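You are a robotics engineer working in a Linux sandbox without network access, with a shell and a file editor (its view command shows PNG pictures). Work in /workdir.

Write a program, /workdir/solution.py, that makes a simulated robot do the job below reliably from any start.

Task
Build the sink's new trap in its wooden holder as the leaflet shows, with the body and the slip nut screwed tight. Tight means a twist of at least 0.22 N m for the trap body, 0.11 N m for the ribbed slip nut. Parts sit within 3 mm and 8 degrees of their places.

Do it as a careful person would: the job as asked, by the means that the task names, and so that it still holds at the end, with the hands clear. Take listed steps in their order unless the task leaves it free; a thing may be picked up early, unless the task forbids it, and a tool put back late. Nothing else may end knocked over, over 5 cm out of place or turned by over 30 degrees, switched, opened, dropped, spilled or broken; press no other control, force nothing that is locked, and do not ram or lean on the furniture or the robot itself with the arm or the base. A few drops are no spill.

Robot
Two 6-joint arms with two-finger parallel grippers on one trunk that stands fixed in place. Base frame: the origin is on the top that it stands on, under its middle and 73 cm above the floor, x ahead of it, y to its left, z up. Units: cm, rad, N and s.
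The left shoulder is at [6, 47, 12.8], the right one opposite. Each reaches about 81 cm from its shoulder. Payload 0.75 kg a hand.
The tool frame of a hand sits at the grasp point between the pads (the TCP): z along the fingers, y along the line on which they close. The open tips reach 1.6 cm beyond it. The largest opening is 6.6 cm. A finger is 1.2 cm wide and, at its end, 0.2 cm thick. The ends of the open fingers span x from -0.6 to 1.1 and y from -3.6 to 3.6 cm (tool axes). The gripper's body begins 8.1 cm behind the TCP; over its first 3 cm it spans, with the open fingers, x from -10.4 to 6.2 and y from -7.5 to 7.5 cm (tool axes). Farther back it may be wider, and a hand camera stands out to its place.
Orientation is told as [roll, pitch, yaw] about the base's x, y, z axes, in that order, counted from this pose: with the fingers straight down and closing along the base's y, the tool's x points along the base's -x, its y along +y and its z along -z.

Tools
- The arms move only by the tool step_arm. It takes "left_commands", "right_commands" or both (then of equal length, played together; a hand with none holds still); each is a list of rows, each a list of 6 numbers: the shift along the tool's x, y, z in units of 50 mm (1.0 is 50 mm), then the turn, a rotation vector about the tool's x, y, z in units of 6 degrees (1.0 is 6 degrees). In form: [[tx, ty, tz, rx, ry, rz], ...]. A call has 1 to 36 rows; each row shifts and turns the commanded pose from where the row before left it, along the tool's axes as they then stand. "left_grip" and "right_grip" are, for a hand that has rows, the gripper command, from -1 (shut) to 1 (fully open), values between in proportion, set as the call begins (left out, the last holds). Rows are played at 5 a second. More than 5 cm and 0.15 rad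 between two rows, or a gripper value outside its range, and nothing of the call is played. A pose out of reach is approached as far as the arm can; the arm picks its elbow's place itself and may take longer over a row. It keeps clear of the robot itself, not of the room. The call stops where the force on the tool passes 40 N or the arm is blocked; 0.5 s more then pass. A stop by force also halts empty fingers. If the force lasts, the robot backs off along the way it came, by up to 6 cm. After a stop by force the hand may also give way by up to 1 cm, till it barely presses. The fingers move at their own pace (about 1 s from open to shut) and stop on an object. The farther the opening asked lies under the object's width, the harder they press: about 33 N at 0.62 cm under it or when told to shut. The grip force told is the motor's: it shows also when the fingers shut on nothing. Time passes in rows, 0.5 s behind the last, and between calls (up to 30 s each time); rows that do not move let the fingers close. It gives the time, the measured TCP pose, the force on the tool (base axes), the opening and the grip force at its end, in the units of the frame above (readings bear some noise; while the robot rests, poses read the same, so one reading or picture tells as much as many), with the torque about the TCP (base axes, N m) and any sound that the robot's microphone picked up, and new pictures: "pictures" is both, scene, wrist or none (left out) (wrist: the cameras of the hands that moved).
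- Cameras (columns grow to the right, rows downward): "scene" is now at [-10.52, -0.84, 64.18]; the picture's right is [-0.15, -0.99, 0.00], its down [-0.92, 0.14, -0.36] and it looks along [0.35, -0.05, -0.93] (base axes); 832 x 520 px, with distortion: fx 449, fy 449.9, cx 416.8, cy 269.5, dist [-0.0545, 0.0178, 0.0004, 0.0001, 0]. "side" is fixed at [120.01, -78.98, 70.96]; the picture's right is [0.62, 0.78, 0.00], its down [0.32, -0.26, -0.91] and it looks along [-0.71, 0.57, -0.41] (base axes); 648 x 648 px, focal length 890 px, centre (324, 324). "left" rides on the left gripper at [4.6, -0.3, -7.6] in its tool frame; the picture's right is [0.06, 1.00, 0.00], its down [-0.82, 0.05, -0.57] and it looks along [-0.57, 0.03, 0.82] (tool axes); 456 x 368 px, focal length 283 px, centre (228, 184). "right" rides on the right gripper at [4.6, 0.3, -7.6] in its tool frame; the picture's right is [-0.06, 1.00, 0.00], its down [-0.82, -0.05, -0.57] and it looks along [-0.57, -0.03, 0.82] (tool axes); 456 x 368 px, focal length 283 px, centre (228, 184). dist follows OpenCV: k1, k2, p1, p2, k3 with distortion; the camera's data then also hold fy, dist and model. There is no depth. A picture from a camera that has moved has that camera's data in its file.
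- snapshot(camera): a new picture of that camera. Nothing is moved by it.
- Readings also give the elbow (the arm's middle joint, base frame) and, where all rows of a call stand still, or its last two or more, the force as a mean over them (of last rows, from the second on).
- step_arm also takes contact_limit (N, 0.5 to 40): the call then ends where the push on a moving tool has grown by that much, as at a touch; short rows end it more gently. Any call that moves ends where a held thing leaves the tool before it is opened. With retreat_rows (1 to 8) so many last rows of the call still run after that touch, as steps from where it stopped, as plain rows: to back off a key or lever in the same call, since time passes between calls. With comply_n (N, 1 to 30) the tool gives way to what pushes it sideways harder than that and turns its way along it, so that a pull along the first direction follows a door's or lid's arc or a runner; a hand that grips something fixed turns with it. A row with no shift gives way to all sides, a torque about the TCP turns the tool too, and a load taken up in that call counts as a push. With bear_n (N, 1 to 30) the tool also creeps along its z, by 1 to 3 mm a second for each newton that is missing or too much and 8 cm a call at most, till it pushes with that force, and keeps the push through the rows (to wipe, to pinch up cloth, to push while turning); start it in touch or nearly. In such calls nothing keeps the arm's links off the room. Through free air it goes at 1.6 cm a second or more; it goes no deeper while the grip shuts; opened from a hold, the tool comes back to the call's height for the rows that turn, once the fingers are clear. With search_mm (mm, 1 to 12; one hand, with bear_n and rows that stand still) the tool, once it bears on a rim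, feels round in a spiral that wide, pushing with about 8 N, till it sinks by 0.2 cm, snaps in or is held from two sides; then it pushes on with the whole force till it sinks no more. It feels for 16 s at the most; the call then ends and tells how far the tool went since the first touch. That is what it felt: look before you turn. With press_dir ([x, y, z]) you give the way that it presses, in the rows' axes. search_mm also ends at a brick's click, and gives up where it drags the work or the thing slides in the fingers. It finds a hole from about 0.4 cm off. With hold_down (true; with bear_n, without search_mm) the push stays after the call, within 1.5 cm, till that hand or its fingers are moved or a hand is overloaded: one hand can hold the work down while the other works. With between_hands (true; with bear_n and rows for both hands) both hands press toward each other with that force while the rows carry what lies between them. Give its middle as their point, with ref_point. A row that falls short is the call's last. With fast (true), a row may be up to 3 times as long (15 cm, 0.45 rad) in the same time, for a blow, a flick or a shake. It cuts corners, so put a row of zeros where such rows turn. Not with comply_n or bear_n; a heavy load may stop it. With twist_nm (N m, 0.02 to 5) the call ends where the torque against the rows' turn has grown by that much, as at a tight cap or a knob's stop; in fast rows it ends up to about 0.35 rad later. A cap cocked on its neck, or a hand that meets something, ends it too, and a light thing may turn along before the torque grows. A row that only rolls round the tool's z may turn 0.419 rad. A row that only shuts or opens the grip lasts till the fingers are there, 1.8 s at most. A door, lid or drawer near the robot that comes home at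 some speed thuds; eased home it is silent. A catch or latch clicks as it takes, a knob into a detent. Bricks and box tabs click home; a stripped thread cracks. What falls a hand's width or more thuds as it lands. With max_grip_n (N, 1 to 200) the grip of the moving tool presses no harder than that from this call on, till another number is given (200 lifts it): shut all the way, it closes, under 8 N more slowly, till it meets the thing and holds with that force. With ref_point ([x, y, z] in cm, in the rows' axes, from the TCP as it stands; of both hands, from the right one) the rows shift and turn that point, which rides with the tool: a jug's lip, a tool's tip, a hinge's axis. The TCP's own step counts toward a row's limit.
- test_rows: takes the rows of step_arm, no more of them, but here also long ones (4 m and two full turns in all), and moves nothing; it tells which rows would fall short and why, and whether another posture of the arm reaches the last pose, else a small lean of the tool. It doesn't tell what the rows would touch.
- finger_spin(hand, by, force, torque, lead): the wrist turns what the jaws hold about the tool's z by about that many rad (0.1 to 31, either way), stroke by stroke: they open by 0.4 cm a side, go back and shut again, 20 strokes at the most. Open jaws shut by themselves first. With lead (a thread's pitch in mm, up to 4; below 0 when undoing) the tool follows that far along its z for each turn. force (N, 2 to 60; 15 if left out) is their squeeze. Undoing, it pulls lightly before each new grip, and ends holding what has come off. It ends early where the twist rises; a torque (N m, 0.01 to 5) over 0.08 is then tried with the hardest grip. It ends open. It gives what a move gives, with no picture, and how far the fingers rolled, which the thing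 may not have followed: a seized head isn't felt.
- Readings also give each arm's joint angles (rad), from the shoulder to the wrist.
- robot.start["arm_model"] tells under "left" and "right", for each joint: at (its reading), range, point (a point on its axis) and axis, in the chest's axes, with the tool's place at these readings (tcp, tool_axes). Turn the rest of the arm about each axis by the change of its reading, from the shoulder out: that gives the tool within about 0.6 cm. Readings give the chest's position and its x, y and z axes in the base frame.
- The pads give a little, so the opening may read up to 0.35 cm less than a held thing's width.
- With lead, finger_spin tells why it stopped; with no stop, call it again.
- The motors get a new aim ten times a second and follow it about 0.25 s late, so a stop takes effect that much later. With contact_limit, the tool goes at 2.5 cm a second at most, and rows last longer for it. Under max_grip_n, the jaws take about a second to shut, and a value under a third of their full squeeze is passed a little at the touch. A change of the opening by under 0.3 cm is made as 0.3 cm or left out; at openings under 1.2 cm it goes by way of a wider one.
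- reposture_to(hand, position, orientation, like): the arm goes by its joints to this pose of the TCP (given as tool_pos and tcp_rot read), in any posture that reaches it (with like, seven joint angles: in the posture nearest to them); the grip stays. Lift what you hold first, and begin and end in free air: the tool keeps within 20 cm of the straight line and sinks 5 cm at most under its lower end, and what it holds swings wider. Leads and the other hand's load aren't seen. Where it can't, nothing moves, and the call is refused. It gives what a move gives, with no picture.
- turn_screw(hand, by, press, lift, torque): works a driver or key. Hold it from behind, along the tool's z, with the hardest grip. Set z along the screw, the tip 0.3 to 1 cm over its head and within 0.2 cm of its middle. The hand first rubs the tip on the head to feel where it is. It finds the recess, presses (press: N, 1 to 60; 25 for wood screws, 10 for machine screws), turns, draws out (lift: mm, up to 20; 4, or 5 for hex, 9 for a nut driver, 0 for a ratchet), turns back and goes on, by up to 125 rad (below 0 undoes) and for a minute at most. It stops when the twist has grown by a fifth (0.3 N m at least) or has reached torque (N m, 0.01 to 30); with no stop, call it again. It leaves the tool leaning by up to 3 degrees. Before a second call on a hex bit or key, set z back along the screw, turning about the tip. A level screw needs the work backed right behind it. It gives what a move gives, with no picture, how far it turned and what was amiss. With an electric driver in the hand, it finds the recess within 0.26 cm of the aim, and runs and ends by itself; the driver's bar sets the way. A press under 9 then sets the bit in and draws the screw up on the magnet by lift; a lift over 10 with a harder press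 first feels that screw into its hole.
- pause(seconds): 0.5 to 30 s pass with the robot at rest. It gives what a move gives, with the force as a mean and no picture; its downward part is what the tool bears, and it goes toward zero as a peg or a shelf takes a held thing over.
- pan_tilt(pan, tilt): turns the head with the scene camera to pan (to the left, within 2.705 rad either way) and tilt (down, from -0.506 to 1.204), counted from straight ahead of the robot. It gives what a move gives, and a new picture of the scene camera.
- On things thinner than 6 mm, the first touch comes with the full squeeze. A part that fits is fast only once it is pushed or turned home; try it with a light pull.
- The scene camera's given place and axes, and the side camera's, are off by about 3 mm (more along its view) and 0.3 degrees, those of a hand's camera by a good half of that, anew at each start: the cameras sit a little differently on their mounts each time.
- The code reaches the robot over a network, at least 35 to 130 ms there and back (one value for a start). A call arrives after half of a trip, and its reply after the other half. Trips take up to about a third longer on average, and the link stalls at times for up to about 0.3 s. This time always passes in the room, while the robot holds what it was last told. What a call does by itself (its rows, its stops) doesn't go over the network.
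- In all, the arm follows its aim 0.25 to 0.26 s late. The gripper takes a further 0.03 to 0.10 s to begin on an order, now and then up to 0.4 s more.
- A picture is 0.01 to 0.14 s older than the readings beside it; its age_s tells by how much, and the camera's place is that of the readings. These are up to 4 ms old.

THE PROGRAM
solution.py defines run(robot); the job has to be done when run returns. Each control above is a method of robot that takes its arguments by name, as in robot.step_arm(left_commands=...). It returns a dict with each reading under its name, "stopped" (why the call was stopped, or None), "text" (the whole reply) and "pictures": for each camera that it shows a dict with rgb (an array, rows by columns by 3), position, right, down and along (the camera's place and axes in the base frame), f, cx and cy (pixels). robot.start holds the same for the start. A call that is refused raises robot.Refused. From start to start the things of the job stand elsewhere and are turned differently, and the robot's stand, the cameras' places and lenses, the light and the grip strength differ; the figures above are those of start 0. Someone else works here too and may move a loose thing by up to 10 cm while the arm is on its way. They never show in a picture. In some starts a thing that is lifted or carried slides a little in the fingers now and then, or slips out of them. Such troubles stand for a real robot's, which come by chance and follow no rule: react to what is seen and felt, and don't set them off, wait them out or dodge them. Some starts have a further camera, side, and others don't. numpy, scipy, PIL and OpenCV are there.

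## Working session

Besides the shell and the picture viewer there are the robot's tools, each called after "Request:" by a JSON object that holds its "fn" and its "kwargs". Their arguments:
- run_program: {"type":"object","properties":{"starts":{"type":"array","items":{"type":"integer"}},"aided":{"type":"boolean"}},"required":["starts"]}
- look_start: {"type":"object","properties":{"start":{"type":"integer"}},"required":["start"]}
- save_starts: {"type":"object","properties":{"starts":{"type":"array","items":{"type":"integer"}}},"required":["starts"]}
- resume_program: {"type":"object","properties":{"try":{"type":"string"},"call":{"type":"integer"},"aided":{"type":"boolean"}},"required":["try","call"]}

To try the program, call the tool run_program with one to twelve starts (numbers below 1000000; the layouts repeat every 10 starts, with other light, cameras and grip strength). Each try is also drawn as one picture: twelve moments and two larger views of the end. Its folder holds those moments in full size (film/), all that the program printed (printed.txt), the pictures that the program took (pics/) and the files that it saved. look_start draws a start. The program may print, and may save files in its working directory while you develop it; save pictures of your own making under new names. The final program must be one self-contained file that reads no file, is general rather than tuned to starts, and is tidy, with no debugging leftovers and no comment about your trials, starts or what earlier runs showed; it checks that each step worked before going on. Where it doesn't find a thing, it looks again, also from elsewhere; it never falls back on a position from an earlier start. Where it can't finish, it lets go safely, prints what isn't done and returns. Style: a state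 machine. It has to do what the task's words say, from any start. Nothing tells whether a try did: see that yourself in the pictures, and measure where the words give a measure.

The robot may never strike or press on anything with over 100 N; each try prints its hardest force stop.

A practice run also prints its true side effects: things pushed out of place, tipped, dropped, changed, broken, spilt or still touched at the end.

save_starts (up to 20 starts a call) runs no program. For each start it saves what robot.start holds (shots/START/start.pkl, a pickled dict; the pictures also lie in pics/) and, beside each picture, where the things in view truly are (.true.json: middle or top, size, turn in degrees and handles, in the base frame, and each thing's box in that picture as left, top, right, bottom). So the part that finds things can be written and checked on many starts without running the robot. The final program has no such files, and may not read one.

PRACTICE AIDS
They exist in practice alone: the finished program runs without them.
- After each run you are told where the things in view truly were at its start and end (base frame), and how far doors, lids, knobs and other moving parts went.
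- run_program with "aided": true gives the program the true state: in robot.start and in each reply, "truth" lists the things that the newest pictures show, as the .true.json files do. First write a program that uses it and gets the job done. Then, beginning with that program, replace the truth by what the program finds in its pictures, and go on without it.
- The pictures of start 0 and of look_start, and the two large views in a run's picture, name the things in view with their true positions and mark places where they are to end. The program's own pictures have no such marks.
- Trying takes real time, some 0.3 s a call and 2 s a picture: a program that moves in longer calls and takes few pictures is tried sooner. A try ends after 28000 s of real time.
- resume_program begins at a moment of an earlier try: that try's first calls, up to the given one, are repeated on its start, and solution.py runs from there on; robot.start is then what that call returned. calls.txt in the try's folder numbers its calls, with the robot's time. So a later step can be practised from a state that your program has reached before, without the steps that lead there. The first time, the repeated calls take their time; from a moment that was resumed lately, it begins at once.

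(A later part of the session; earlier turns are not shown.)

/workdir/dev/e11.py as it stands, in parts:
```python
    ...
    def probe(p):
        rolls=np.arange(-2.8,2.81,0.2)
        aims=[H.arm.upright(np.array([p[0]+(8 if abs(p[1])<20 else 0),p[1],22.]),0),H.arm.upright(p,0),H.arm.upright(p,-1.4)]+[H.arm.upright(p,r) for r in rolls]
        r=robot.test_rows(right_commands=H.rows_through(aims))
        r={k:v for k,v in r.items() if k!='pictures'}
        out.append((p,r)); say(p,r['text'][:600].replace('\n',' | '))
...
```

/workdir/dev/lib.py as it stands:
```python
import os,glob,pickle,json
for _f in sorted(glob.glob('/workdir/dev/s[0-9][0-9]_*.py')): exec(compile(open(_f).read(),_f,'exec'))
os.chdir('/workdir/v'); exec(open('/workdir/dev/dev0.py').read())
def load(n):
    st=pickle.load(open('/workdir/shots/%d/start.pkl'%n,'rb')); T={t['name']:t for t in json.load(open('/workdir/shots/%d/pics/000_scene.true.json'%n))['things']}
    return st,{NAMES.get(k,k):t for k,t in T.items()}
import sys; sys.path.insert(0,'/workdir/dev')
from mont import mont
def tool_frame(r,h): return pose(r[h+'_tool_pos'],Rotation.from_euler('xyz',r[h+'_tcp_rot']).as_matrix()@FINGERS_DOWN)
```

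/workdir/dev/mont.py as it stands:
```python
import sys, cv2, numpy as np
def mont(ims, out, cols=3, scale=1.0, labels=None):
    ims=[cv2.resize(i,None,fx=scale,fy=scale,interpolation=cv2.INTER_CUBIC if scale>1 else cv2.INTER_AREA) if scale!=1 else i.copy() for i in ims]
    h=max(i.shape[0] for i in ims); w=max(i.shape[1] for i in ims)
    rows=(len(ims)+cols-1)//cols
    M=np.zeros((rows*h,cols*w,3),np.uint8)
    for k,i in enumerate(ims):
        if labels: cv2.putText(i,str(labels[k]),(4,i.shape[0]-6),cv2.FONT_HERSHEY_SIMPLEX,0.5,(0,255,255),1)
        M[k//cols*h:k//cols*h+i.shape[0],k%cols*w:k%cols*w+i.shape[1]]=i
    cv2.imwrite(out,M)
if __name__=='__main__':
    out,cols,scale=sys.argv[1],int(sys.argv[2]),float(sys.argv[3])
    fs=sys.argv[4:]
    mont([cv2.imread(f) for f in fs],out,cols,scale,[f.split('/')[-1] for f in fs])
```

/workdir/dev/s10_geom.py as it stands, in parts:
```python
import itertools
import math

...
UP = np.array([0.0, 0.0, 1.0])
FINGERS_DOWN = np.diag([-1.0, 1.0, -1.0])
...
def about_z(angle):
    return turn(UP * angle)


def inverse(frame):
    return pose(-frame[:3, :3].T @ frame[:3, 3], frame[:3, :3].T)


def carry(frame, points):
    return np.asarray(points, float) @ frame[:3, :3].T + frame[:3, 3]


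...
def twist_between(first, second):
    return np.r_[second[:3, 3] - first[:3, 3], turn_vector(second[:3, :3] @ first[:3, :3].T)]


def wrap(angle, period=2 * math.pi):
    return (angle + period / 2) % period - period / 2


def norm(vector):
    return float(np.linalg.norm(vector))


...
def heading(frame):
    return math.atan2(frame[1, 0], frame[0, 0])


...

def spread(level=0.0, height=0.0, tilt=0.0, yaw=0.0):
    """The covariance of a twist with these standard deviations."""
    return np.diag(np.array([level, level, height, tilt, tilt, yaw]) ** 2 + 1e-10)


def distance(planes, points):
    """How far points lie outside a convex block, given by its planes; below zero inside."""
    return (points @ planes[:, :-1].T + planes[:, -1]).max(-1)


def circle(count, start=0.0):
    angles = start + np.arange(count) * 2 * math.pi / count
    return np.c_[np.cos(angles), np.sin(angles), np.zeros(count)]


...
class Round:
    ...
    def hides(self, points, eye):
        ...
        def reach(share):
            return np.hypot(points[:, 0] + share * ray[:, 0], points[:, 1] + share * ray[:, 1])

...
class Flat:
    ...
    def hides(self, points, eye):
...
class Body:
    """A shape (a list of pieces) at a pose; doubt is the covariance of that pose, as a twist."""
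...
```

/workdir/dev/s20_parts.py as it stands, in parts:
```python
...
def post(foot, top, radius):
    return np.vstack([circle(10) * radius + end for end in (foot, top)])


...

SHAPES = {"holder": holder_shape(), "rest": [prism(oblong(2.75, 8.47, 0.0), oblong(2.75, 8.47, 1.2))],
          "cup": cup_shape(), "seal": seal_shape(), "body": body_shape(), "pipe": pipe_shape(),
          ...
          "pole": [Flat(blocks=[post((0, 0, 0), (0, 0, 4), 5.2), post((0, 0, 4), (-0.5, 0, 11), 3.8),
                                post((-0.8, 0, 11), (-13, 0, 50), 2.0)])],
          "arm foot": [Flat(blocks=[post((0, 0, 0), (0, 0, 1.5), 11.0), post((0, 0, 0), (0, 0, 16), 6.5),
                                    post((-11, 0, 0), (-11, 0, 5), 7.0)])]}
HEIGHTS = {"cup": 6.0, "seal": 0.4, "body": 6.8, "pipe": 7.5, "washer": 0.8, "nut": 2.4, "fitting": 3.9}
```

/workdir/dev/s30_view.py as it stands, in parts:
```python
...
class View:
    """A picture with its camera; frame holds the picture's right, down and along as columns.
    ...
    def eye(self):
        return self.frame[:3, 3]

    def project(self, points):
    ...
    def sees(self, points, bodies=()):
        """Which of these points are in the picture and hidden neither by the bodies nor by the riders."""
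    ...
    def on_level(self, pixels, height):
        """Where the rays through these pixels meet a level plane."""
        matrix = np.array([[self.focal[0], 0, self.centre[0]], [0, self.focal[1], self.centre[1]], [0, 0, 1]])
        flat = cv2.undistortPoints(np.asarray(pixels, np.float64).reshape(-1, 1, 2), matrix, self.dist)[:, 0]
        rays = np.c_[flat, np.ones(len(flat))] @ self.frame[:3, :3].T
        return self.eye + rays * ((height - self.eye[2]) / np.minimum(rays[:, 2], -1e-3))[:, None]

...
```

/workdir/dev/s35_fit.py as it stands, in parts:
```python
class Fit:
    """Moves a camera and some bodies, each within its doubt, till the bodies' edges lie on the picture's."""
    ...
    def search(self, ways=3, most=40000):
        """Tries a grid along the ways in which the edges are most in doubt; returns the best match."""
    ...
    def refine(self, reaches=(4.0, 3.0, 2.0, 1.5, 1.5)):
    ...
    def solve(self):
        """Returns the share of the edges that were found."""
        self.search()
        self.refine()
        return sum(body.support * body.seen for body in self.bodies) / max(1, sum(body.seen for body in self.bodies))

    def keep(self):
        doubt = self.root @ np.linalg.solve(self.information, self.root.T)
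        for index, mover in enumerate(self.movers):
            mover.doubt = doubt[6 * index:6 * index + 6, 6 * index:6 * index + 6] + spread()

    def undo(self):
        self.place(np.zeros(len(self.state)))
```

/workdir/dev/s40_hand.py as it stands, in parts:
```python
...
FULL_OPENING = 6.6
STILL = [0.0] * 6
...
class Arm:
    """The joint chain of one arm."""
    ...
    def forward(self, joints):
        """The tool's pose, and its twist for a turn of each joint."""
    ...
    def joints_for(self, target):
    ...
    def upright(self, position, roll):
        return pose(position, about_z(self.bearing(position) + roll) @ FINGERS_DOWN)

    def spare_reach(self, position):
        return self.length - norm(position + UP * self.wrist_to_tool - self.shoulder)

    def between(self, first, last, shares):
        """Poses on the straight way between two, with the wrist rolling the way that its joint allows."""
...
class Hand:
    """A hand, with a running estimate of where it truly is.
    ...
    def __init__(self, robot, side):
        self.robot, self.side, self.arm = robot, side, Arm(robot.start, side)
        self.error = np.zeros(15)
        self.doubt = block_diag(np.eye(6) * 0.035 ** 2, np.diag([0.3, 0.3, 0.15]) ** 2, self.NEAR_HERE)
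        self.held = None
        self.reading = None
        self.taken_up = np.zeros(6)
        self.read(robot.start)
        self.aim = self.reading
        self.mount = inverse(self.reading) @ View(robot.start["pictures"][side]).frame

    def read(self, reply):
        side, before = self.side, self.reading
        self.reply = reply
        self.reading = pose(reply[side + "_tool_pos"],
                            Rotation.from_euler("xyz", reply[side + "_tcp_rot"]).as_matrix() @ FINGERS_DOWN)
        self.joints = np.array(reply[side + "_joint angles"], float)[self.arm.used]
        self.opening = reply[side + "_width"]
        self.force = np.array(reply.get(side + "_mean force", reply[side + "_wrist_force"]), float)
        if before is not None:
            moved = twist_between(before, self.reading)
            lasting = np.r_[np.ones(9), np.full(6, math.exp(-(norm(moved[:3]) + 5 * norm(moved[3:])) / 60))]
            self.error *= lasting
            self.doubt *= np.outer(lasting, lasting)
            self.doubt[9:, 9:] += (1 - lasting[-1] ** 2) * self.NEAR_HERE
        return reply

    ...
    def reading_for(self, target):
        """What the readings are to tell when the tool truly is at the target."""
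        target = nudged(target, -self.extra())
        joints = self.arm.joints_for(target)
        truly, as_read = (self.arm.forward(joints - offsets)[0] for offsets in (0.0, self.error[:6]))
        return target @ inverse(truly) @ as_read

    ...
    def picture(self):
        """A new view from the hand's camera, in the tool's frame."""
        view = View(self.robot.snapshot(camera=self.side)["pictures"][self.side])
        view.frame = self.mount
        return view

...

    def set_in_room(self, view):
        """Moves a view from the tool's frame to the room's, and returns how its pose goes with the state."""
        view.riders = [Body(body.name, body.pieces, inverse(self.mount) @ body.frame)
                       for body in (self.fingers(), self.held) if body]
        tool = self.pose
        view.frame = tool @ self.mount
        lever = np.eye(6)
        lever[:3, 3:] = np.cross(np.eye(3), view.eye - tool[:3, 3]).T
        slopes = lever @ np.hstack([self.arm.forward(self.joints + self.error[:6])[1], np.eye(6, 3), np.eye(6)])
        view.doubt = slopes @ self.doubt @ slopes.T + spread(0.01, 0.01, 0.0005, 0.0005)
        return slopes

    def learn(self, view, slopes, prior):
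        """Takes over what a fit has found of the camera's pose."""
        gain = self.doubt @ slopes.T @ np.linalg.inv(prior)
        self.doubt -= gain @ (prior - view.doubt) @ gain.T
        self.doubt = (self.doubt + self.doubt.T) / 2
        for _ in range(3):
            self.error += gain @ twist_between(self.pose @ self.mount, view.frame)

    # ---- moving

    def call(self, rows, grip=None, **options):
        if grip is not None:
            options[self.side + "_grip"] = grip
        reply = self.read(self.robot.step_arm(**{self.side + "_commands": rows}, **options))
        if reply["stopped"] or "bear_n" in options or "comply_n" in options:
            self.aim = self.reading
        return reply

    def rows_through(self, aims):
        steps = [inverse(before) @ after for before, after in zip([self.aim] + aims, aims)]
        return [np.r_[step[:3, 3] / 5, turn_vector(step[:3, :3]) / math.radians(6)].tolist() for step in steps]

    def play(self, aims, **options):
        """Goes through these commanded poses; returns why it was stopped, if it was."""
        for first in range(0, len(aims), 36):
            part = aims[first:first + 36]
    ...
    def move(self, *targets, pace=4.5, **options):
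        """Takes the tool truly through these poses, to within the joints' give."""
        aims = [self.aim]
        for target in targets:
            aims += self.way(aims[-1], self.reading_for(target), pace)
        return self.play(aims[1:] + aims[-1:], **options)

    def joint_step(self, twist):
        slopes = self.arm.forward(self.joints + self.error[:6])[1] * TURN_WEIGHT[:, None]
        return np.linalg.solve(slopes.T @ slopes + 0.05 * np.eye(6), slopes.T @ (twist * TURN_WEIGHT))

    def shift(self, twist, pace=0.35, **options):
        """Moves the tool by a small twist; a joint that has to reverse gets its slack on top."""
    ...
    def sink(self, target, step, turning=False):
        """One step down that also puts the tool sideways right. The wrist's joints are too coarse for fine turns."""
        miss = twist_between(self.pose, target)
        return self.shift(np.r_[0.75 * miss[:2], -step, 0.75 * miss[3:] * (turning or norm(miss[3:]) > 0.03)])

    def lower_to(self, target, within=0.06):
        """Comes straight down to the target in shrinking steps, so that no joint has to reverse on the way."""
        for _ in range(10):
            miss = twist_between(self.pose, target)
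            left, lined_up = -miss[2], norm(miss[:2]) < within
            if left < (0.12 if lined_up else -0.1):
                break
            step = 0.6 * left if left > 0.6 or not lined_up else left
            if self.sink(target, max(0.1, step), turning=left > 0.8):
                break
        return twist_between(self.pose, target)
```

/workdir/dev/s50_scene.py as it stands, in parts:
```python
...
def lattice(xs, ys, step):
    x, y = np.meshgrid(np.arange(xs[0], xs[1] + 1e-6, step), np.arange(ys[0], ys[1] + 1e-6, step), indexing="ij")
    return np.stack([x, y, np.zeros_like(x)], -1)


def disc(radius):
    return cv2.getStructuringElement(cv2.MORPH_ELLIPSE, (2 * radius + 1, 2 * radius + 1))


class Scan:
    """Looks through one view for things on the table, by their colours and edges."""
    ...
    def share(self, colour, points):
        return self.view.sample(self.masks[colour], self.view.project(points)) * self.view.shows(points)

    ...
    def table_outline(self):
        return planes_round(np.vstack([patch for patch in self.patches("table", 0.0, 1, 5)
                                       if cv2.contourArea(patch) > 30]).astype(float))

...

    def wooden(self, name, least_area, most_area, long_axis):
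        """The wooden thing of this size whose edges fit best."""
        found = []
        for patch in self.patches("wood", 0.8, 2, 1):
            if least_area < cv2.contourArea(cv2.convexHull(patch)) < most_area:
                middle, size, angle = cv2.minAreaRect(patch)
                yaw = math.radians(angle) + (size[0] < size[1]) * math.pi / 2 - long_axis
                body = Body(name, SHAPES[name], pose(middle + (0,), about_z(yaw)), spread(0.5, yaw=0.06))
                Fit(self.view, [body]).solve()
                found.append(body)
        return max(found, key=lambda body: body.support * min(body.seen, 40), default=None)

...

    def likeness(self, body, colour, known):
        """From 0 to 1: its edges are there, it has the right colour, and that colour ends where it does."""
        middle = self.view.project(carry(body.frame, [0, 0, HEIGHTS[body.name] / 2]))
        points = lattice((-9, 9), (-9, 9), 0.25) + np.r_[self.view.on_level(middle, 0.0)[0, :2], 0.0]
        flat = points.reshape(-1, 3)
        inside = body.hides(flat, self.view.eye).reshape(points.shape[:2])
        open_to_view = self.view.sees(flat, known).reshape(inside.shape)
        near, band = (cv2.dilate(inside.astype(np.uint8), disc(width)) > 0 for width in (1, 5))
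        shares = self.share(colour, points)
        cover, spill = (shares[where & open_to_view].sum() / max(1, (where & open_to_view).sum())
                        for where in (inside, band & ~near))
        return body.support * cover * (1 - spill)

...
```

View /workdir/v/m.jpg

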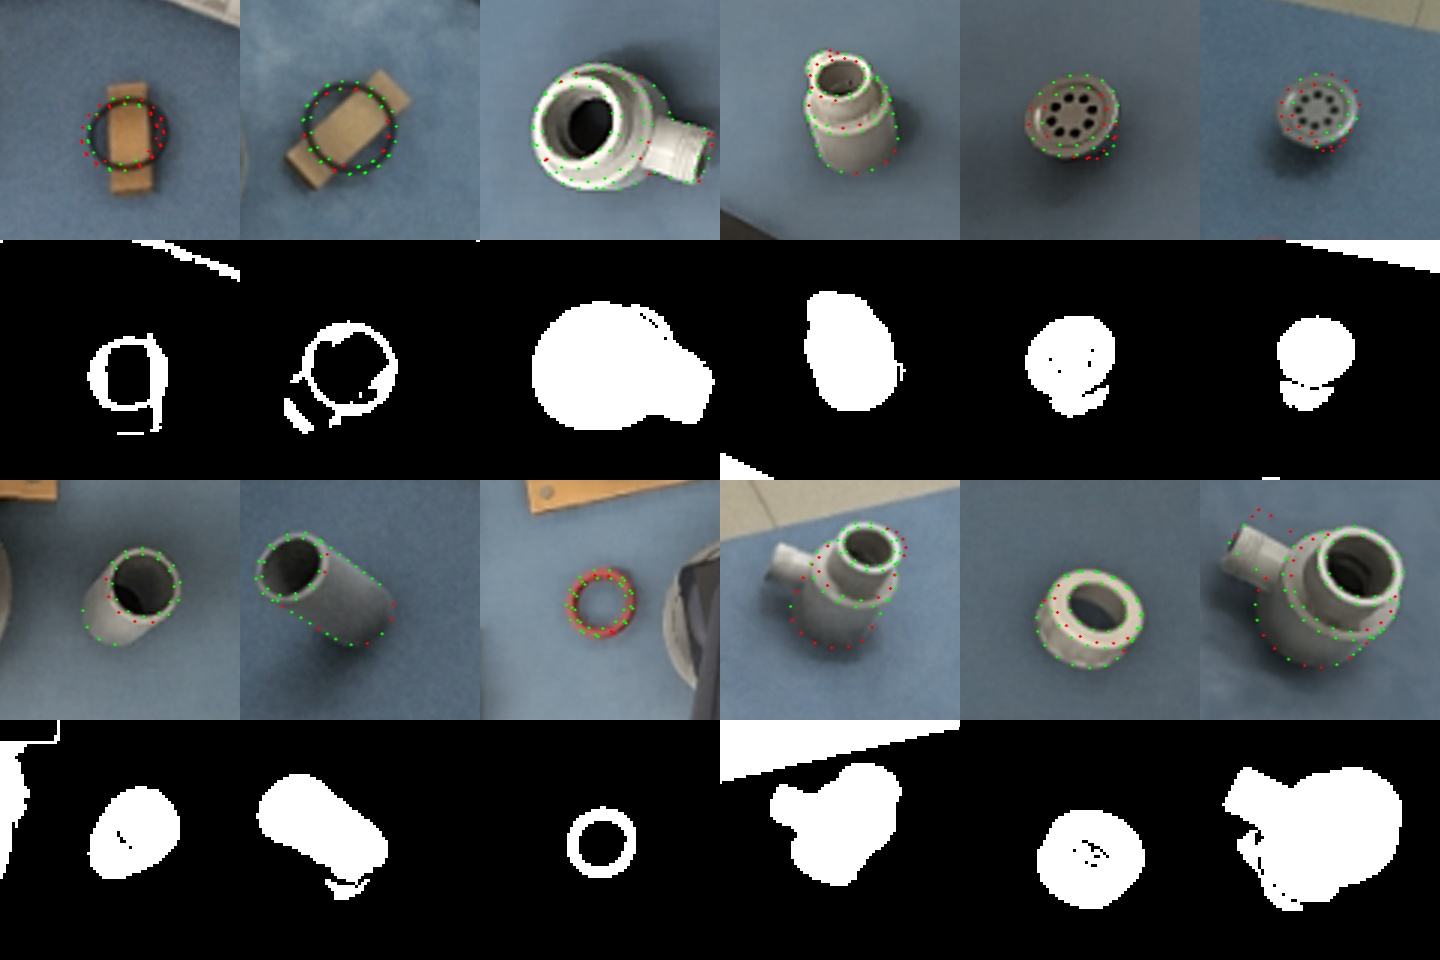

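```bash
cd /workdir/dev; python3 - <<'EOF'
p='/workdir/dev/s20_parts.py'; s=open(p).read()
s=s.replace("post((-0.8, 0, 11), (-13, 0, 50), 2.0)","post((-0.8, 0, 11), (-13.5, 0, 50), 2.0)")
a=s.index("HEIGHTS =")
s=s[:a]+'''
# grip: the tool's height over the part's foot; width and force: of that grip; on: the part that guides it.
# The foot's height over the table: mouth where it meets that part, lands where it comes to rest, home at the end.
# twist: what tight means, in N m; least: the share of its edges that a true sighting finds at the least.
Part = collections.namedtuple("Part", "colour height grip width force on mouth lands home twist least")
PARTS = {"cup": Part("pale", 6.0, 6.0, 5.6, 200, "holder", 2.02, 0.56, 0.56, 0.0, 0.5),
         "seal": Part("dark", 0.4, 1.45, 0.3, 200, "cup", 6.75, 6.6, 5.16, 0.0, 0.45),
         "body": Part("pale", 6.8, 6.8, 4.0, 200, "cup", 6.56, 6.25, 5.6, 0.22, 0.5),
         "pipe": Part("pale", 7.5, 6.5, 3.05, 200, "body", 12.4, 10.2, 10.2, 0.0, 0.45),
         "washer": Part("red", 0.8, 1.75, 4.0, 5, "pipe", 17.7, 12.4, 12.4, 0.0, 0.42),
         "nut": Part("pale", 2.4, 2.2, 5.0, 200, "pipe", 17.7, 12.1, 11.17, 0.11, 0.48),
         "fitting": Part("pale", 3.9, 4.15, 5.3, 200, "pipe", 17.7, 16.1, 16.1, 0.0, 0.45)}
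THREAD_LEAD = 0.29
SEAL_WALL = 2.65
REST_HEIGHT = 1.2


def sighted(body):
    return body.support >= (PARTS[body.name].least if body.name in PARTS else 0.45)


'''
s=s.replace('''SHAPES = {''','''def hand_points(opening):
    """Points all over the hand, in the tool's frame."""
    fingers = [(x * (1 + 0.16 * back) + 0.35, side * (opening / 2 + y * (0.3 + 0.5 * min(back, 7.0))), 1.6 - back)
               for back in np.arange(0.0, 9.0, 1.2) for x in (-0.55, 0.55) for y in (0, 1) for side in (-1, 1)]
    x, y = (grid.ravel() for grid in np.meshgrid(np.linspace(-10.4, 6.2, 9), np.linspace(-7.5, 7.5, 9)))
    cross = (np.abs(y) < 4) | (np.abs(x) < 3)
    body = [np.c_[x, y, np.full(len(x), -back)][cross] for back in (7.5, 11.0, 15.0)]
    return np.vstack([fingers] + body + [circle(10) * 4.5 - UP * back for back in (19.0, 23.0)])


SHAPES = {''')
open(p,'w').write(s)
p='/workdir/dev/s10_geom.py'; s=open(p).read()
s=s.replace("import itertools\n","import collections\nimport copy\nimport itertools\n")
s=s.replace('''def spread(level=0.0, height=0.0, tilt=0.0, yaw=0.0):
    """The covariance of a twist with these standard deviations."""
    return np.diag(np.array([level, level, height, tilt, tilt, yaw]) ** 2 + 1e-10)
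''','''def lever(arm):
    """Turns a twist about one point into the twist about a point that lies this far from it."""
    out = np.eye(6)
    out[:3, 3:] = np.cross(np.eye(3), arm).T
    return out


def spread(level=0.0, height=0.0, tilt=0.0, yaw=0.0):
    """The covariance of a twist with these standard deviations."""
    return np.diag(np.array([level, level, height, tilt, tilt, yaw]) ** 2 + 1e-10)


def raised(frame, height):
    return pose(frame[:3, 3] + UP * height, frame[:3, :3])
''')
open(p,'w').write(s)

p='/workdir/dev/s50_scene.py'; s=open(p).read()
a=s.index("    def likeness(")
s=s[:a]+'''    def covers(self, bodies, known):
        """For poses of a part at one spot, from 0 to 1: it has the right colour, which ends where the part does."""
        part = PARTS[bodies[0].name]
        middle = self.view.project(carry(bodies[0].frame, UP * part.height / 2))
        points = lattice((-9, 9), (-9, 9), 0.25) + self.view.on_level(middle, 0.0)[0]
        flat = points.reshape(-1, 3)
        shares, in_sight = self.share(part.colour, points), self.view.sees(flat, known).reshape(points.shape[:2])
        scores = []
        for body in bodies:
            inside = body.hides(flat, self.view.eye).reshape(in_sight.shape)
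            near, band = (cv2.dilate(inside.astype(np.uint8), disc(width)) > 0 for width in (1, 5))
            cover, spill = (shares[where & in_sight].sum() / max(1, where.sum()) for where in (inside, band & ~near))
            scores.append(cover * (1 - spill))
        return np.array(scores)

    def candidates(self, name, lies, table, known):
        """The likeliest poses of a part, as (likeness, body); lies are its poses about the origin to choose from."""
        part, trials, found = PARTS[name], [], []
        for spot in self.spots(part.colour, carry(lies[0], UP * part.height / 2)[2], table, known):
            body = Body(name, SHAPES[name], pose(spot) @ lies[0], spread(0.55))
            trials.append((Fit(self.view, [body], known).search(2), body))
        for _, first in sorted(trials, key=lambda trial: -trial[0]):
            if len(found) < 8 and all(norm(first.frame[:3, 3] - body.frame[:3, 3]) > 1.0 for _, body in found):
                doubt = spread(0.15, yaw=0.12 * (len(lies) > 1))
                turned = [Body(name, first.pieces, first.frame @ inverse(lies[0]) @ lie, doubt) for lie in lies]
                covers = self.covers(turned, known)
                body = turned[int(covers.argmax())]
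                Fit(self.view, [body], known).solve()
                found.append((body.support * covers.max(), body))
        return found


'''
s=s.replace('''found.append(body)
        return max(found, key=lambda body: body.support * min(body.seen, 40), default=None)''','''found.append(body)
        return max(found, key=lambda body: body.support * min(body.seen, 40), default=None)''')
s=s.replace('''            if least_area < cv2.contourArea(cv2.convexHull(patch)) < most_area:
''','''            if least_area < cv2.contourArea(cv2.convexHull(patch)) < most_area and distance(table, patch).max() < 1:
''').replace("def wooden(self, name, least_area, most_area, long_axis):","def wooden(self, name, table, least_area, most_area, long_axis):")
open(p,'w').write(s)

p='/workdir/dev/s40_hand.py'; s=open(p).read()
s=s.replace('''        self.mount = inverse(self.reading) @ View(robot.start["pictures"][side]).frame
''','''        self.camera = View(robot.start["pictures"][side])
        self.mount = inverse(self.reading) @ self.camera.frame
        self.free_push = [0.0]
''')
s=s.replace('''        self.force = np.array(reply.get(side + "_mean force", reply[side + "_wrist_force"]), float)
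''','''        self.push, self.twist = reply[side + "_wrist_force"][2], reply[side + "_ft_torque"][2]
''').replace("        self.reply = reply\n","")
a=s.index("    def set_in_room("); b=s.index("    def learn(")
s=s[:a]+'''    def carry_view(self, view, tool):
        """Puts a view of the hand's camera into the room, for this pose of the tool."""
        view.riders = [Body(body.name, body.pieces, inverse(self.mount) @ body.frame)
                       for body in (self.fingers(), self.held) if body]
        view.frame = tool @ self.mount
        return view

    def set_in_room(self, view):
        """Moves a view from the tool's frame to the room's, and returns how its pose goes with the state."""
        tool = self.pose
        self.carry_view(view, tool)
        slopes = np.hstack([self.arm.forward(self.joints + self.error[:6])[1], np.eye(6, 3), np.eye(6)])
        slopes = lever(view.eye - tool[:3, 3]) @ slopes
        view.doubt = slopes @ self.doubt @ slopes.T + spread(0.01, 0.01, 0.0005, 0.0005)
        return slopes

'''+s[b:]
a=s.index("    def call(self"); b=s.index("    def rows_through(")
s=s[:a]+'''    def call(self, rows, opening=None, **options):
        if opening is not None:
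            options[self.side + "_grip"] = min(1.0, 2 * opening / FULL_OPENING - 1)
        reply = self.read(self.robot.step_arm(**{self.side + "_commands": rows}, **options))
        if reply["stopped"]:
            self.aim = self.reading
        return reply

    def open(self, opening=FULL_OPENING):
        self.call([STILL] * 4, opening, max_grip_n=200)

    def shut(self, force):
        self.call([STILL] * 6, 0.0, max_grip_n=force)

'''+s[b:]
a=s.index("    def lower_to(")
s=s[:a]+'''    def extra_push(self):
        """How much harder the hand is pushed up than in a free descent."""
        return self.push - float(np.median(self.free_push[-5:]))

    def lower_to(self, target, within=0.06):
        """Comes straight down to the target in shrinking steps, so that no joint has to reverse on the way.

        Returns whether the way was free.
        """
        for count in range(12):
            miss = twist_between(self.pose, target)
            left, lined_up = -miss[2], norm(miss[:2]) < within
            if left < (0.12 if lined_up else -0.1):
                break
            step = 0.6 * left if left > 0.6 or not lined_up else left
            if self.sink(target, min(2.0, max(0.1, step)), turning=left > 0.8) or count and self.extra_push() > 7:
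                return False
            self.free_push.append(self.push)
        return True

    def land(self, target, ledges=()):
        """Feels its way down the target's axis till it meets something; returns how high over the target that is.

        It takes short steps at the target and at the heights of the ledges.
        """
        above = (self.pose - target)[2, 3]
        while above > -0.45:
            step = 0.25 if min(abs(above - ledge - 0.1) for ledge in (0.0, *ledges)) < 0.7 else 0.55
            aim = pose(target[:3, 3] + self.axis_of(target) * max(0.0, above - step), target[:3, :3])
            stopped = self.shift([0, 0, -0.15, 0, 0, 0]) if self.extra_push() > 2.5 else self.sink(aim, step)
            before, above = above, (self.pose - target)[2, 3]
            if stopped or self.extra_push() > (4.5 if before - above < 0.08 else 9.0):
                break
            if self.extra_push() < 1.5:
                self.free_push.append(self.push)
        return above

    def axis_of(self, tool):
        """The held part's axis, upward, for this pose of the tool."""
        return (tool @ self.held.frame)[:3, 2] if self.held else UP

    def rise(self, height):
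        return self.move(raised(self.pose, height), pace=2.5)

    def roll_by(self, angle, sideways=(0.0, 0.0), down=0.0, speed=0.14, **options):
        """Rolls the hand clockwise, seen from above, at so many rad a row."""
        count = max(1, math.ceil(abs(angle) / speed))
        joints = self.arm.joints_for(self.aim)
        step = self.joint_step(np.r_[sideways, -down, 0.0, 0.0, 0.0])
        step[5] -= angle * np.sign(self.arm.axes[5, 2])
        origin = self.aim @ inverse(self.arm.forward(joints)[0])
        return self.play([origin @ self.arm.forward(joints + step * row / count)[0] for row in range(1, count + 1)], **options)


'''
s=s.replace('''    # ---- moving
''','''    # ---- moving

    def can_go(self, *targets):
        """Asks the robot whether it would get through these poses."""
        aims = [self.aim]
        for target in targets:
            aims += self.arm.between(aims[-1], self.reading_for(target), np.linspace(0.2, 1, 5))
        reply = self.robot.test_rows(**{self.side + "_commands": self.rows_through(aims[1:])})
        return not reply.get(self.side + " hand would fall short")
''')
open(p,'w').write(s)
EOF
cat > s60_bench.py <<'EOF'
# ---------------------------------------------------------------- what is known of the table


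class Bench:
    """Where the things are, kept up to date from the pictures."""

    def __init__(self, arms):
        self.fixed = [Body("pole", SHAPES["pole"], pose())]
        self.fixed += [Body("arm foot", SHAPES["arm foot"], pose(arm.shoulder * (1, 1, 0))) for arm in arms]
        self.things = {}
        self.stack = []
        self.table = None
        self.refuted = []

    def bodies(self, but=()):
        return [body for name, body in self.things.items() if name not in but] + self.fixed

    def axis(self, height):
        return self.things["holder"].frame[:3, 3] + UP * height

    def clearance(self, points, but=()):
        return min(body.clearance(points) for body in self.bodies(but))

    def loosen(self, name, height=None):
        """Allows for a stacked part having been touched: it may lean about the pocket, or about its own foot."""
        body = self.things[name]
        if height is not None:
            body.frame = pose(self.axis(height), about_z(heading(body.frame)))
        swing = lever(UP * (body.frame[2, 3] - 1.0))
        body.doubt = (swing @ spread(tilt=0.02) @ swing.T
                      + spread(0.07, 0.08, 0.03 if name == "seal" else 0.015, 0.15 * (name == "body")))

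    # ---- with the head's camera, or any other, from afar

    def find_fixtures(self, view):
        scan = Scan(view)
        self.table = scan.table_outline()
        leaflet = scan.leaflet(self.table)
        if leaflet:
            self.fixed = [body for body in self.fixed if body.name != "leaflet"] + [leaflet]
        holder = scan.wooden("holder", self.table, 110, 260, 0.0)
        if holder and sighted(holder):
            holder.doubt = spread()
            self.things["holder"] = holder

    def lies(self, name):
        """The ways in which a part may stand, each as a list of poses about the origin."""
        if name == "body":
            return [[pose(axes=about_z(yaw)) for yaw in np.arange(24) * math.pi / 12]]
        return [[pose(UP * REST_HEIGHT)]] if name == "seal" else [[pose()]]

    def find_parts(self, view, names):
        """Looks for these parts on the table, and takes the clearest sightings first."""
        scan = Scan(view)
        if "seal" in names:
            rest = scan.wooden("rest", self.table, 12, 50, math.pi / 2)
            if rest and rest.support > 0.35:
                rest.doubt = spread(0.35, yaw=0.03)
                self.things["rest"] = rest
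        for least in (0.45, 0.12):
            found = [sighting for name in names if name not in self.things for lies in self.lies(name)
                     for sighting in scan.candidates(name, lies, self.table, self.bodies(but=("rest",)))]
            for likeness, body in sorted(found, key=lambda sighting: -sighting[0]):
                if likeness > least and body.name not in self.things and self.may_be_there(body):
                    body.doubt = spread(0.4, yaw=0.15 * (body.name == "body"))
                    self.things[body.name] = body

    def may_be_there(self, body):
        spot = body.frame[:3, 3]
        return (self.clearance(carry(body.frame, body.corners), but=("rest", "holder")) > -0.7
                and distance(self.table, spot[:2]) < -1
                and all(name != body.name or norm(spot - where) > 2.0 for name, where in self.refuted))

    # ---- with a hand's camera

    def look(self, hand):
        """Takes a picture and fits to it the held part, the hand's pose and the things. Returns the view."""
        view = hand.picture()
        if hand.held:
            self.refit(view, hand.held, [hand.fingers()], spread(0.1, 0.1, 0.02), spread(0.45, 0.45, 0.1))
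        slopes = hand.set_in_room(view)
        start, prior = view.frame, view.doubt
        fit = Fit(view, list(self.things.values()), self.fixed)
        fit.solve()
        doubtful = [body for body in fit.bodies if not sighted(body)]
        if doubtful:
            found = view.frame if len(doubtful) < len(fit.bodies) else start
            fit.undo()
            view.frame, view.doubt = found, spread()
            lost = [body for body in doubtful if not self.sought_nearby(view, body)]
            view.frame, view.doubt = start, prior
            fit = Fit(view, [body for body in fit.bodies if body not in lost], lost + self.fixed)
        if (fit.solve() if doubtful else 1.0) > 0.42 and fit.bodies:
            fit.keep()
            hand.learn(view, slopes, prior)
        else:
            fit.undo()
        return view

    def sought_nearby(self, view, body):
        if body.seen < 40 or body.name == "holder":
            return False
        wider = spread(0.25, 0.1, 0.03) if body.name in self.stack else spread(0.45)
        return self.refit(view, body, self.bodies(), wider, keep=False)

    @staticmethod
    def refit(view, body, others, *extras, keep=True):
        """Fits one body with more and more doubt, till it is sighted; otherwise it stays as it was."""
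        doubt = body.doubt
        for extra in extras:
            body.doubt = doubt + extra
            fit = Fit(view, [body], others)
            fit.solve()
            if sighted(body):
                if keep:
                    fit.keep()
                return True
            fit.undo()
        body.doubt = doubt
        return False

    def read_yaw(self, view, name, period):
        """Finds how a part is turned from its one piece that is not round."""
        body = self.things[name]
        others = self.bodies()
        turned = [Body(name, body.pieces[1:], body.frame @ pose(axes=about_z(yaw)), spread(0.03, yaw=0.03))
                  for yaw in np.arange(0, period, period / 24)]
        others = [other for other in others if other is not body] + [Body(name, body.pieces[:1], body.frame)]
        view.doubt = spread()
        best = max(turned, key=lambda piece: Fit(view, [piece], others).search())
        Fit(view, [best], others).refine()
        if best.support > 0.5 and best.seen >= 12:
            body.frame = pose(body.frame[:3, 3], best.frame[:3, :3])
            return True
        return False


EOF
cat > s70_plan.py <<'EOF'
# ---------------------------------------------------------------- planning


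class Grip:
    """A way to take a part: the tool's axes, and its offset from the part's origin."""

    def __init__(self, body, axes, offset, opening):
        self.body, self.axes, self.offset, self.opening = body, axes, offset, opening

    def pose(self, above=0.0):
        return pose(self.body.frame[:3, 3] + self.offset + UP * above, self.axes)


class Planner:
    """Chooses poses and ways on which a hand and its load keep clear of everything."""

    ROLLS = np.arange(-5, 6) * 0.5
    MOST_ROLL = 2.8
    HOVER = 6.5

    def __init__(self, bench):
        self.bench = bench

    def room(self, hand, tools, opening=None, but=()):
        """The least clearance at these poses of the tool; below zero if one of them is out of reach."""
        points = hand_points(hand.opening if opening is None else opening)
        if hand.held:
            points = np.vstack([points, carry(hand.held.frame, hand.held.corners)])
        if any(hand.arm.spare_reach(tool) < 1.0 or abs(hand.arm.roll(tool)) > self.MOST_ROLL for tool in tools):
            return -1.0
        return self.bench.clearance(np.vstack([carry(tool, points) for tool in tools]), but)

    def route(self, hand, goal, start=None):
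        """The shortest way to the goal with room enough, as a list of poses, or None."""
        arm, start = hand.arm, hand.pose if start is None else start
        ends = [start[:3, 3], goal[:3, 3]]
        rolls = [arm.roll(start), arm.roll(goal)]
        wanted = min(2.0, 0.85 * min(self.room(hand, [start]), self.room(hand, [goal])))
        heights = (12.0, 17.0, 22.0, 27.0)
        overs = [[arm.upright(np.r_[end[:2], max(height, end[2])], roll) for height in heights]
                 for end, roll in zip(ends, rolls)]
        middles = [arm.upright(spot + UP * height, roll) for spot in lattice((6, 30), (-30, 30), 6.0).reshape(-1, 3)
                   for height in heights for roll in {0.0, rolls[1]}]
        ways = [[]] + [[via] for via in overs[0] + overs[1] + middles] + [list(pair) for pair in zip(*overs)]
        ways += [[overs[0][0], via, overs[1][0]] for via in middles]

        def length(way):
            return sum(norm(b[:3, 3] - a[:3, 3]) + 2.0 for a, b in zip([start] + way, way + [goal]))

        def is_clear(a, b):
            count = int(norm(b[:3, 3] - a[:3, 3]) / 2 + abs(arm.roll(b) - arm.roll(a)) * 4) + 2
            return self.room(hand, arm.between(a, b, np.linspace(0, 1, count)[1:])) >= wanted

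        for way in sorted(ways, key=length):
            if wanted > 0 and all(self.room(hand, [via]) >= wanted for via in way):
                if all(is_clear(a, b) for a, b in zip([start] + way, way + [goal])):
                    return way + [goal]
        return None

    def best_of(self, hand, options, least=0.4):
        """Of (score, room, poses, choice), the best choice that the hand can get to and through."""
        for _, room, poses, choice in sorted((option for option in options if option[1] > least),
                                             key=lambda option: -option[0])[:6]:
            way = self.route(hand, poses[0])
            if way and hand.can_go(*way, *poses[1:]):
                return choice
        return None

    def grips(self, hand, body):
        part, spot = PARTS[body.name], body.frame[:3, 3]
        turns = [hand.arm.upright(spot, roll)[:3, :3] for roll in self.ROLLS]
        if body.name != "seal":
            return [Grip(body, axes, UP * part.grip - axes[:, 0] * (0.05 if part.twist else 0.3), FULL_OPENING)
                    for axes in turns]
        rest = self.bench.things.get("rest")
        if spot[2] > REST_HEIGHT / 2 and rest:
            turns = [about_z(heading(rest.frame) + side * math.pi / 2) @ FINGERS_DOWN for side in (-1, 1)]
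        lift = UP * max(part.grip, 1.62 - spot[2])
        return [Grip(body, axes, lift - axes[:, :2] @ (0.35, side * SEAL_WALL), 1.4) for axes in turns for side in (-1, 1)]

    def grip_options(self, hand, body):
        options = []
        for grip in self.grips(hand, body):
            poses = [grip.pose(self.HOVER), grip.pose(self.HOVER / 2), grip.pose()]
            room = self.room(hand, poses, grip.opening, but=(body.name,))
            options.append((min(room, 2.5) - 0.4 * abs(hand.arm.roll(poses[0])), room, [poses[0], poses[-1]], grip))
        return options

    def grip_for(self, hand, body):
        return self.best_of(hand, self.grip_options(hand, body), least=0.25)

    def putting_options(self, hand, seat, above, but=()):
        """Ways to bring the held part down onto a seat, each with the turn about the seat's axis as its choice."""
        options = []
        for yaw in np.arange(12) * math.pi / 6:
            if hand.held.name != "cup" or seat[2, 3] < 0.3 or abs(wrap(yaw, math.pi / 3)) < 0.01:
                tool = seat @ pose(axes=about_z(yaw)) @ inverse(hand.held.frame)
                room = self.room(hand, [raised(tool, above), raised(tool, above / 2), tool], but=but)
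                options.append((min(room, 2.5) - 0.6 * abs(hand.arm.roll(tool)), room, [raised(tool, above), tool],
                                pose(axes=about_z(yaw))))
        return options

    def free_spot(self, hand, taker):
        """A roomy place on the table for the held part, where the taker can pick it up, as the part's pose."""
        name, options = hand.held.name, []
        spots = lattice((-6, 36), (-36, 36), 3.0).reshape(-1, 3)
        spots = [spot for spot in spots if distance(self.bench.table, spot[:2]) < -5 and all(
            2.0 < each.arm.spare_reach(each.arm.upright(spot + UP * (PARTS[name].grip + self.HOVER), 0.0))
            and norm((spot - each.arm.shoulder)[:2]) > 22 for each in (hand, taker))]
        rooms = [self.bench.clearance(circle(12) * 6.0 + spot + UP * 0.3) for spot in spots]
        for index in np.argsort([0.03 * norm(spot - self.bench.axis(0)) - room for spot, room in zip(spots, rooms)])[:8]:
            seat = pose(spots[index])
            held, hand.held = hand.held, None
            taking = max(option[1] for option in self.grip_options(taker, Body(name, held.pieces, seat)))
            hand.held = held
            options += [(score + rooms[index] + min(taking, 2.5), min(room, taking), poses, seat @ turned)
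                        for score, room, poses, turned in self.putting_options(hand, seat, 4.0)]
        return self.best_of(hand, options, least=0.8)

    def viewpoint(self, hand, body, back, over, roll=0.0):
        """A pose for the tool, about so far back from the body and over its foot, from which its camera sees it well."""
        options = []
        for turned, farther in itertools.product(self.ROLLS, (0.0, 3.0, 6.0, 10.0, 14.0)):
            tool = hand.arm.upright(body.frame[:3, 3] + UP * (over + 0.5 * farther), turned)
            tool[:3, 3] += tool[:3, 0] * (back + farther)
            room = self.room(hand, [tool])
            if room > 2.0:
                view = hand.carry_view(copy.copy(hand.camera), tool)
                edges = carry(body.frame, body.edges(view.eye, 1.0)[0])
                seen = view.sees(edges, self.bench.bodies(but=(body.name,))).mean()
                options.append((4 * seen - abs(turned - roll) - 0.15 * farther, room, [tool], tool))
        return self.best_of(hand, options)

    def stroke(self, hand, spot):
        """The longest run of wrist rolls with room for them at this spot, from its first to its last."""
        rolls = np.arange(2.4, -2.41, -0.2)
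        clear = [self.room(hand, [hand.arm.upright(spot, roll + beyond) for beyond in (0.1, -0.3)], FULL_OPENING,
                           but=self.bench.stack) > 1.0 for roll in rolls]
        runs = [[roll for roll, _ in run] for free, run in itertools.groupby(zip(rolls, clear), lambda pair: pair[1]) if free]
        run = max(runs, key=len, default=[0.4, -0.4])
        return run[0], run[-1]


EOF
python3 - <<'EOF'
p='/workdir/dev/s40_hand.py'; s=open(p).read()
s=s.replace('''    def spare_reach(self, position):
        return self.length - norm(position + UP * self.wrist_to_tool - self.shoulder)
''','''    def spare_reach(self, tool):
        return self.length - norm(tool[:3, 3] - tool[:3, 2] * self.wrist_to_tool - self.shoulder)
''')
open(p,'w').write(s)
EOF
python3 - <<'EOF'
exec(open('/workdir/dev/lib.py').read())
out=pickle.load(open('/workdir/runs/024_start7/probe.pkl','rb')); st,T=load(7); print(out[1][1].keys(),out[2][1])
H=Hand.__new__(Hand); H.arm=Arm(st,'right'); H.held=None; H.opening=6.6
B=Bench([H.arm]); P=Planner(B); import re
for p,r in out:
    t=r['text']; rows=[int(x) for x in re.findall(r'\d+',t.split('(')[0])]
    rolls=np.arange(-2.8,2.81,0.2)
    cl=[P.room(H,[H.arm.upright(p,x*0.999)]) for x in rolls]
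    print('%-16s'%p,''.join('x' if i+4 in rows else '.' for i in range(29)),''.join('#' if c<0 else str(int(c)) for c in cl))
EOF
```

```text
dict_keys(['stopped', 'text', 'right hand would fall short', 'truth']) {'stopped': None, 'text': 'every row is in reach', 'every row is in reach': '', 'truth': [{'name': 'trap cup', 'centre': [24.9, -27.8, 3.0], 'size': [5.8, 5.8, 6.0], 'yaw': -67.0, 'tilt': 0, 'foot_top_z': [0.0, 6.0]}, {'name': 'black seal', 'centre': [15.0, -29.1, 1.4], 'size': [5.7, 5.7, 0.4], 'yaw': 81.0, 'tilt': 0, 'foot_top_z': [1.2, 1.6]}, {'name': 'inlet pipe', 'centre': [16.8, -19.4, 3.8], 'size': [3.1, 3.1, 7.5], 'yaw': -154.0, 'tilt': 0, 'foot_top_z': [0.0, 7.5]}, {'name': 'red washer', 'centre': [27.6, -0.7, 0.4], 'size': [4.0, 4.0, 0.8], 'yaw': 39.0, 'tilt': 0, 'foot_top_z': [0.0, 0.8]}, {'name': 'steel waste fitting', 'centre': [24.5, 18.7, 2.0], 'size': [5.6, 5.6, 3.9], 'yaw': 140.0, 'tilt': 0, 'foot_top_z': [0.0, 3.9]}, {'name': 'trap body', 'centre': [1.1, -12.8, 3.4], 'size': [8.2, 5.7, 6.8], 'yaw': 167.0, 'tilt': 0, 'foot_top_z': [0.0, 6.8]}, {'name': 'ribbed slip nut', 'centre': [5.7, 27.2, 1.2], 'size': [5.1, 5.1, 2.4], 'yaw': 89.0, 'tilt': 0, 'foot_top_z': [0.0, 2.4]}, {'name': 'seal rest', 'centre': [15.0, -29.1, 0.6], 'size': [2.8, 8.5, 1.2], 'yaw': 81.0, 'tilt': 0, 'foot_top_z': [0.0, 1.2]}]}
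[8. 0. 2.]       xxxxxxxxxxxxxxxxxxxxxxxxxxxxx #############################
[11.  0.  2.]    ......................xxxxxxx #010001110010#00#01#######010
[14.  0.  2.]    ............................. 223333444333322223320#00#0133
[ 6. -7.  2.]    xxxxxxxxxxxxxxx.xxxxxxxxxxxxx #############################
[ 0. -9.  2.]    xxxxxxxxxxx.xxxxxxxxxxxxxxxxx #############################
[  0. -12.   2.] .............xxxxxxxxxxxxxxxx 11110000110######010000011111
[ -5. -10.   2.] xxxx.xxx.xxxxxxxxxxxxxxxxxxxx 0####01########1#####00000100
[8.  0.  6.5]    xxxxxxxxxxxxxxxxxxxxxxxxxxxxx ##0001111000#####00#######00#
[11.   0.   6.5] ............................. 012233333332111111220#00#0221
[14.   0.   6.5] ............................. 33443344433443333343323322333
[ 6.  -7.   6.5] .................xxxxxxxxxxxx 11221110####0110######10#####
[ 0.  -9.   6.5] xxxxxxxxxx...xxxxxxxxxxxxxxxx 0#0######00########0#####00#0
[  0.  -12.    6.5] .............xxxxxxxxxxxxxxxx 322111112320#####012111113323
[ -5.  -10.    6.5] ..........xxxxxxxxxxxxxxxxxxx 100000010#######1000000110111
[ 8.  0. 13.]    ......................xxxxxxx 11122333321110111121#####0211
[11.  0. 13.]    ............................. 23344444444432323343212212443
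[14.  0. 13.]    ............................. 44444444444444444444444444444
[ 6. -7. 13.]    ...................xxxxxxxxxx 23333321111122220#####1211111
[ 0. -9. 13.]    ..............xxxxxxxxxxxxxxx 1100100000010######0100000110
[  0. -12.  13.] ...............xxxxxxxxxxxxxx 4333322323320#00#012323323433
[ -5. -10.  13.] ...........xxxxxxxxxxxxxxxxxx 010000001########100000010011
[ 8.  0. 20.]    ............................. 44444444444443444442111112444
[11.  0. 20.]    ............................. 44444444444444444444434434444
[14.  0. 20.]    ............................. 44444444444444444444444444444
[ 6. -7. 20.]    ............................. 44444444444443442111101344344
[ 0. -9. 20.]    ...............xxxxxxxxxxxxxx 22211211111120######121111122
[  0. -12.  20.] ............................. 44444433333421011012443333444
[ -5. -10.  20.] ............xxxxxxxxxxxxxxxxx 01100000010#######10000011011
[  6. -35.   2.] xxxxxxxxxxxxxxxxxxxxxxxxxxxxx #############################
[  6. -32.   2.] xxxxxxxxxxxx....xxxxxxxxxxxxx ##0000000001112111000000000##
[  6. -29.   2.] ............................. 00222222222344444322222222200
[ 19. -47.   2.] xxxxxxxxxxxxxxxxxxxxxxxxxxxxx #############000#############
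[ 22. -47.   2.] xxxxxxxxxxxx.....xxxxxxxxxxxx ##0110000112233322110000110##
[ -4. -34.   2.] xxxxxxxxxxxx.....xxxxxxxxxxxx ##0000111112221000000111111##
[  6. -35.   7.] xxxxxxxxxxxxxxxxxxxxxxxxxxxxx #############################
[  6. -32.   7.] xxxxxxxxxx........xxxxxxxxxxx ##0111111111112111111111110##
[  6. -29.   7.] ............................. 00244333344444444444333344200
[ 19. -47.   7.] xxxxxxxxxxxxxx..xxxxxxxxxxxxx ###0######0##000##0######0###
[ 22. -47.   7.] ............................. ##0221111222233322221111220##
[ -4. -34.   7.] xxxxxxxxxx..........xxxxxxxxx ##1222222232332222222222231##
[  6. -35.  14.] ............................. 33210000001233433210000001233
[  6. -32.  14.] ............................. 44432222223444444432222223444
[  6. -29.  14.] ............................. 44444444444444444444444444444
[ 19. -47.  14.] ............................. 43221110112244444221101112234
[ 22. -47.  14.] ............................. 44443222234444444443222234444
[ -4. -34.  14.] ............................. 44443333334444444443333334444
```

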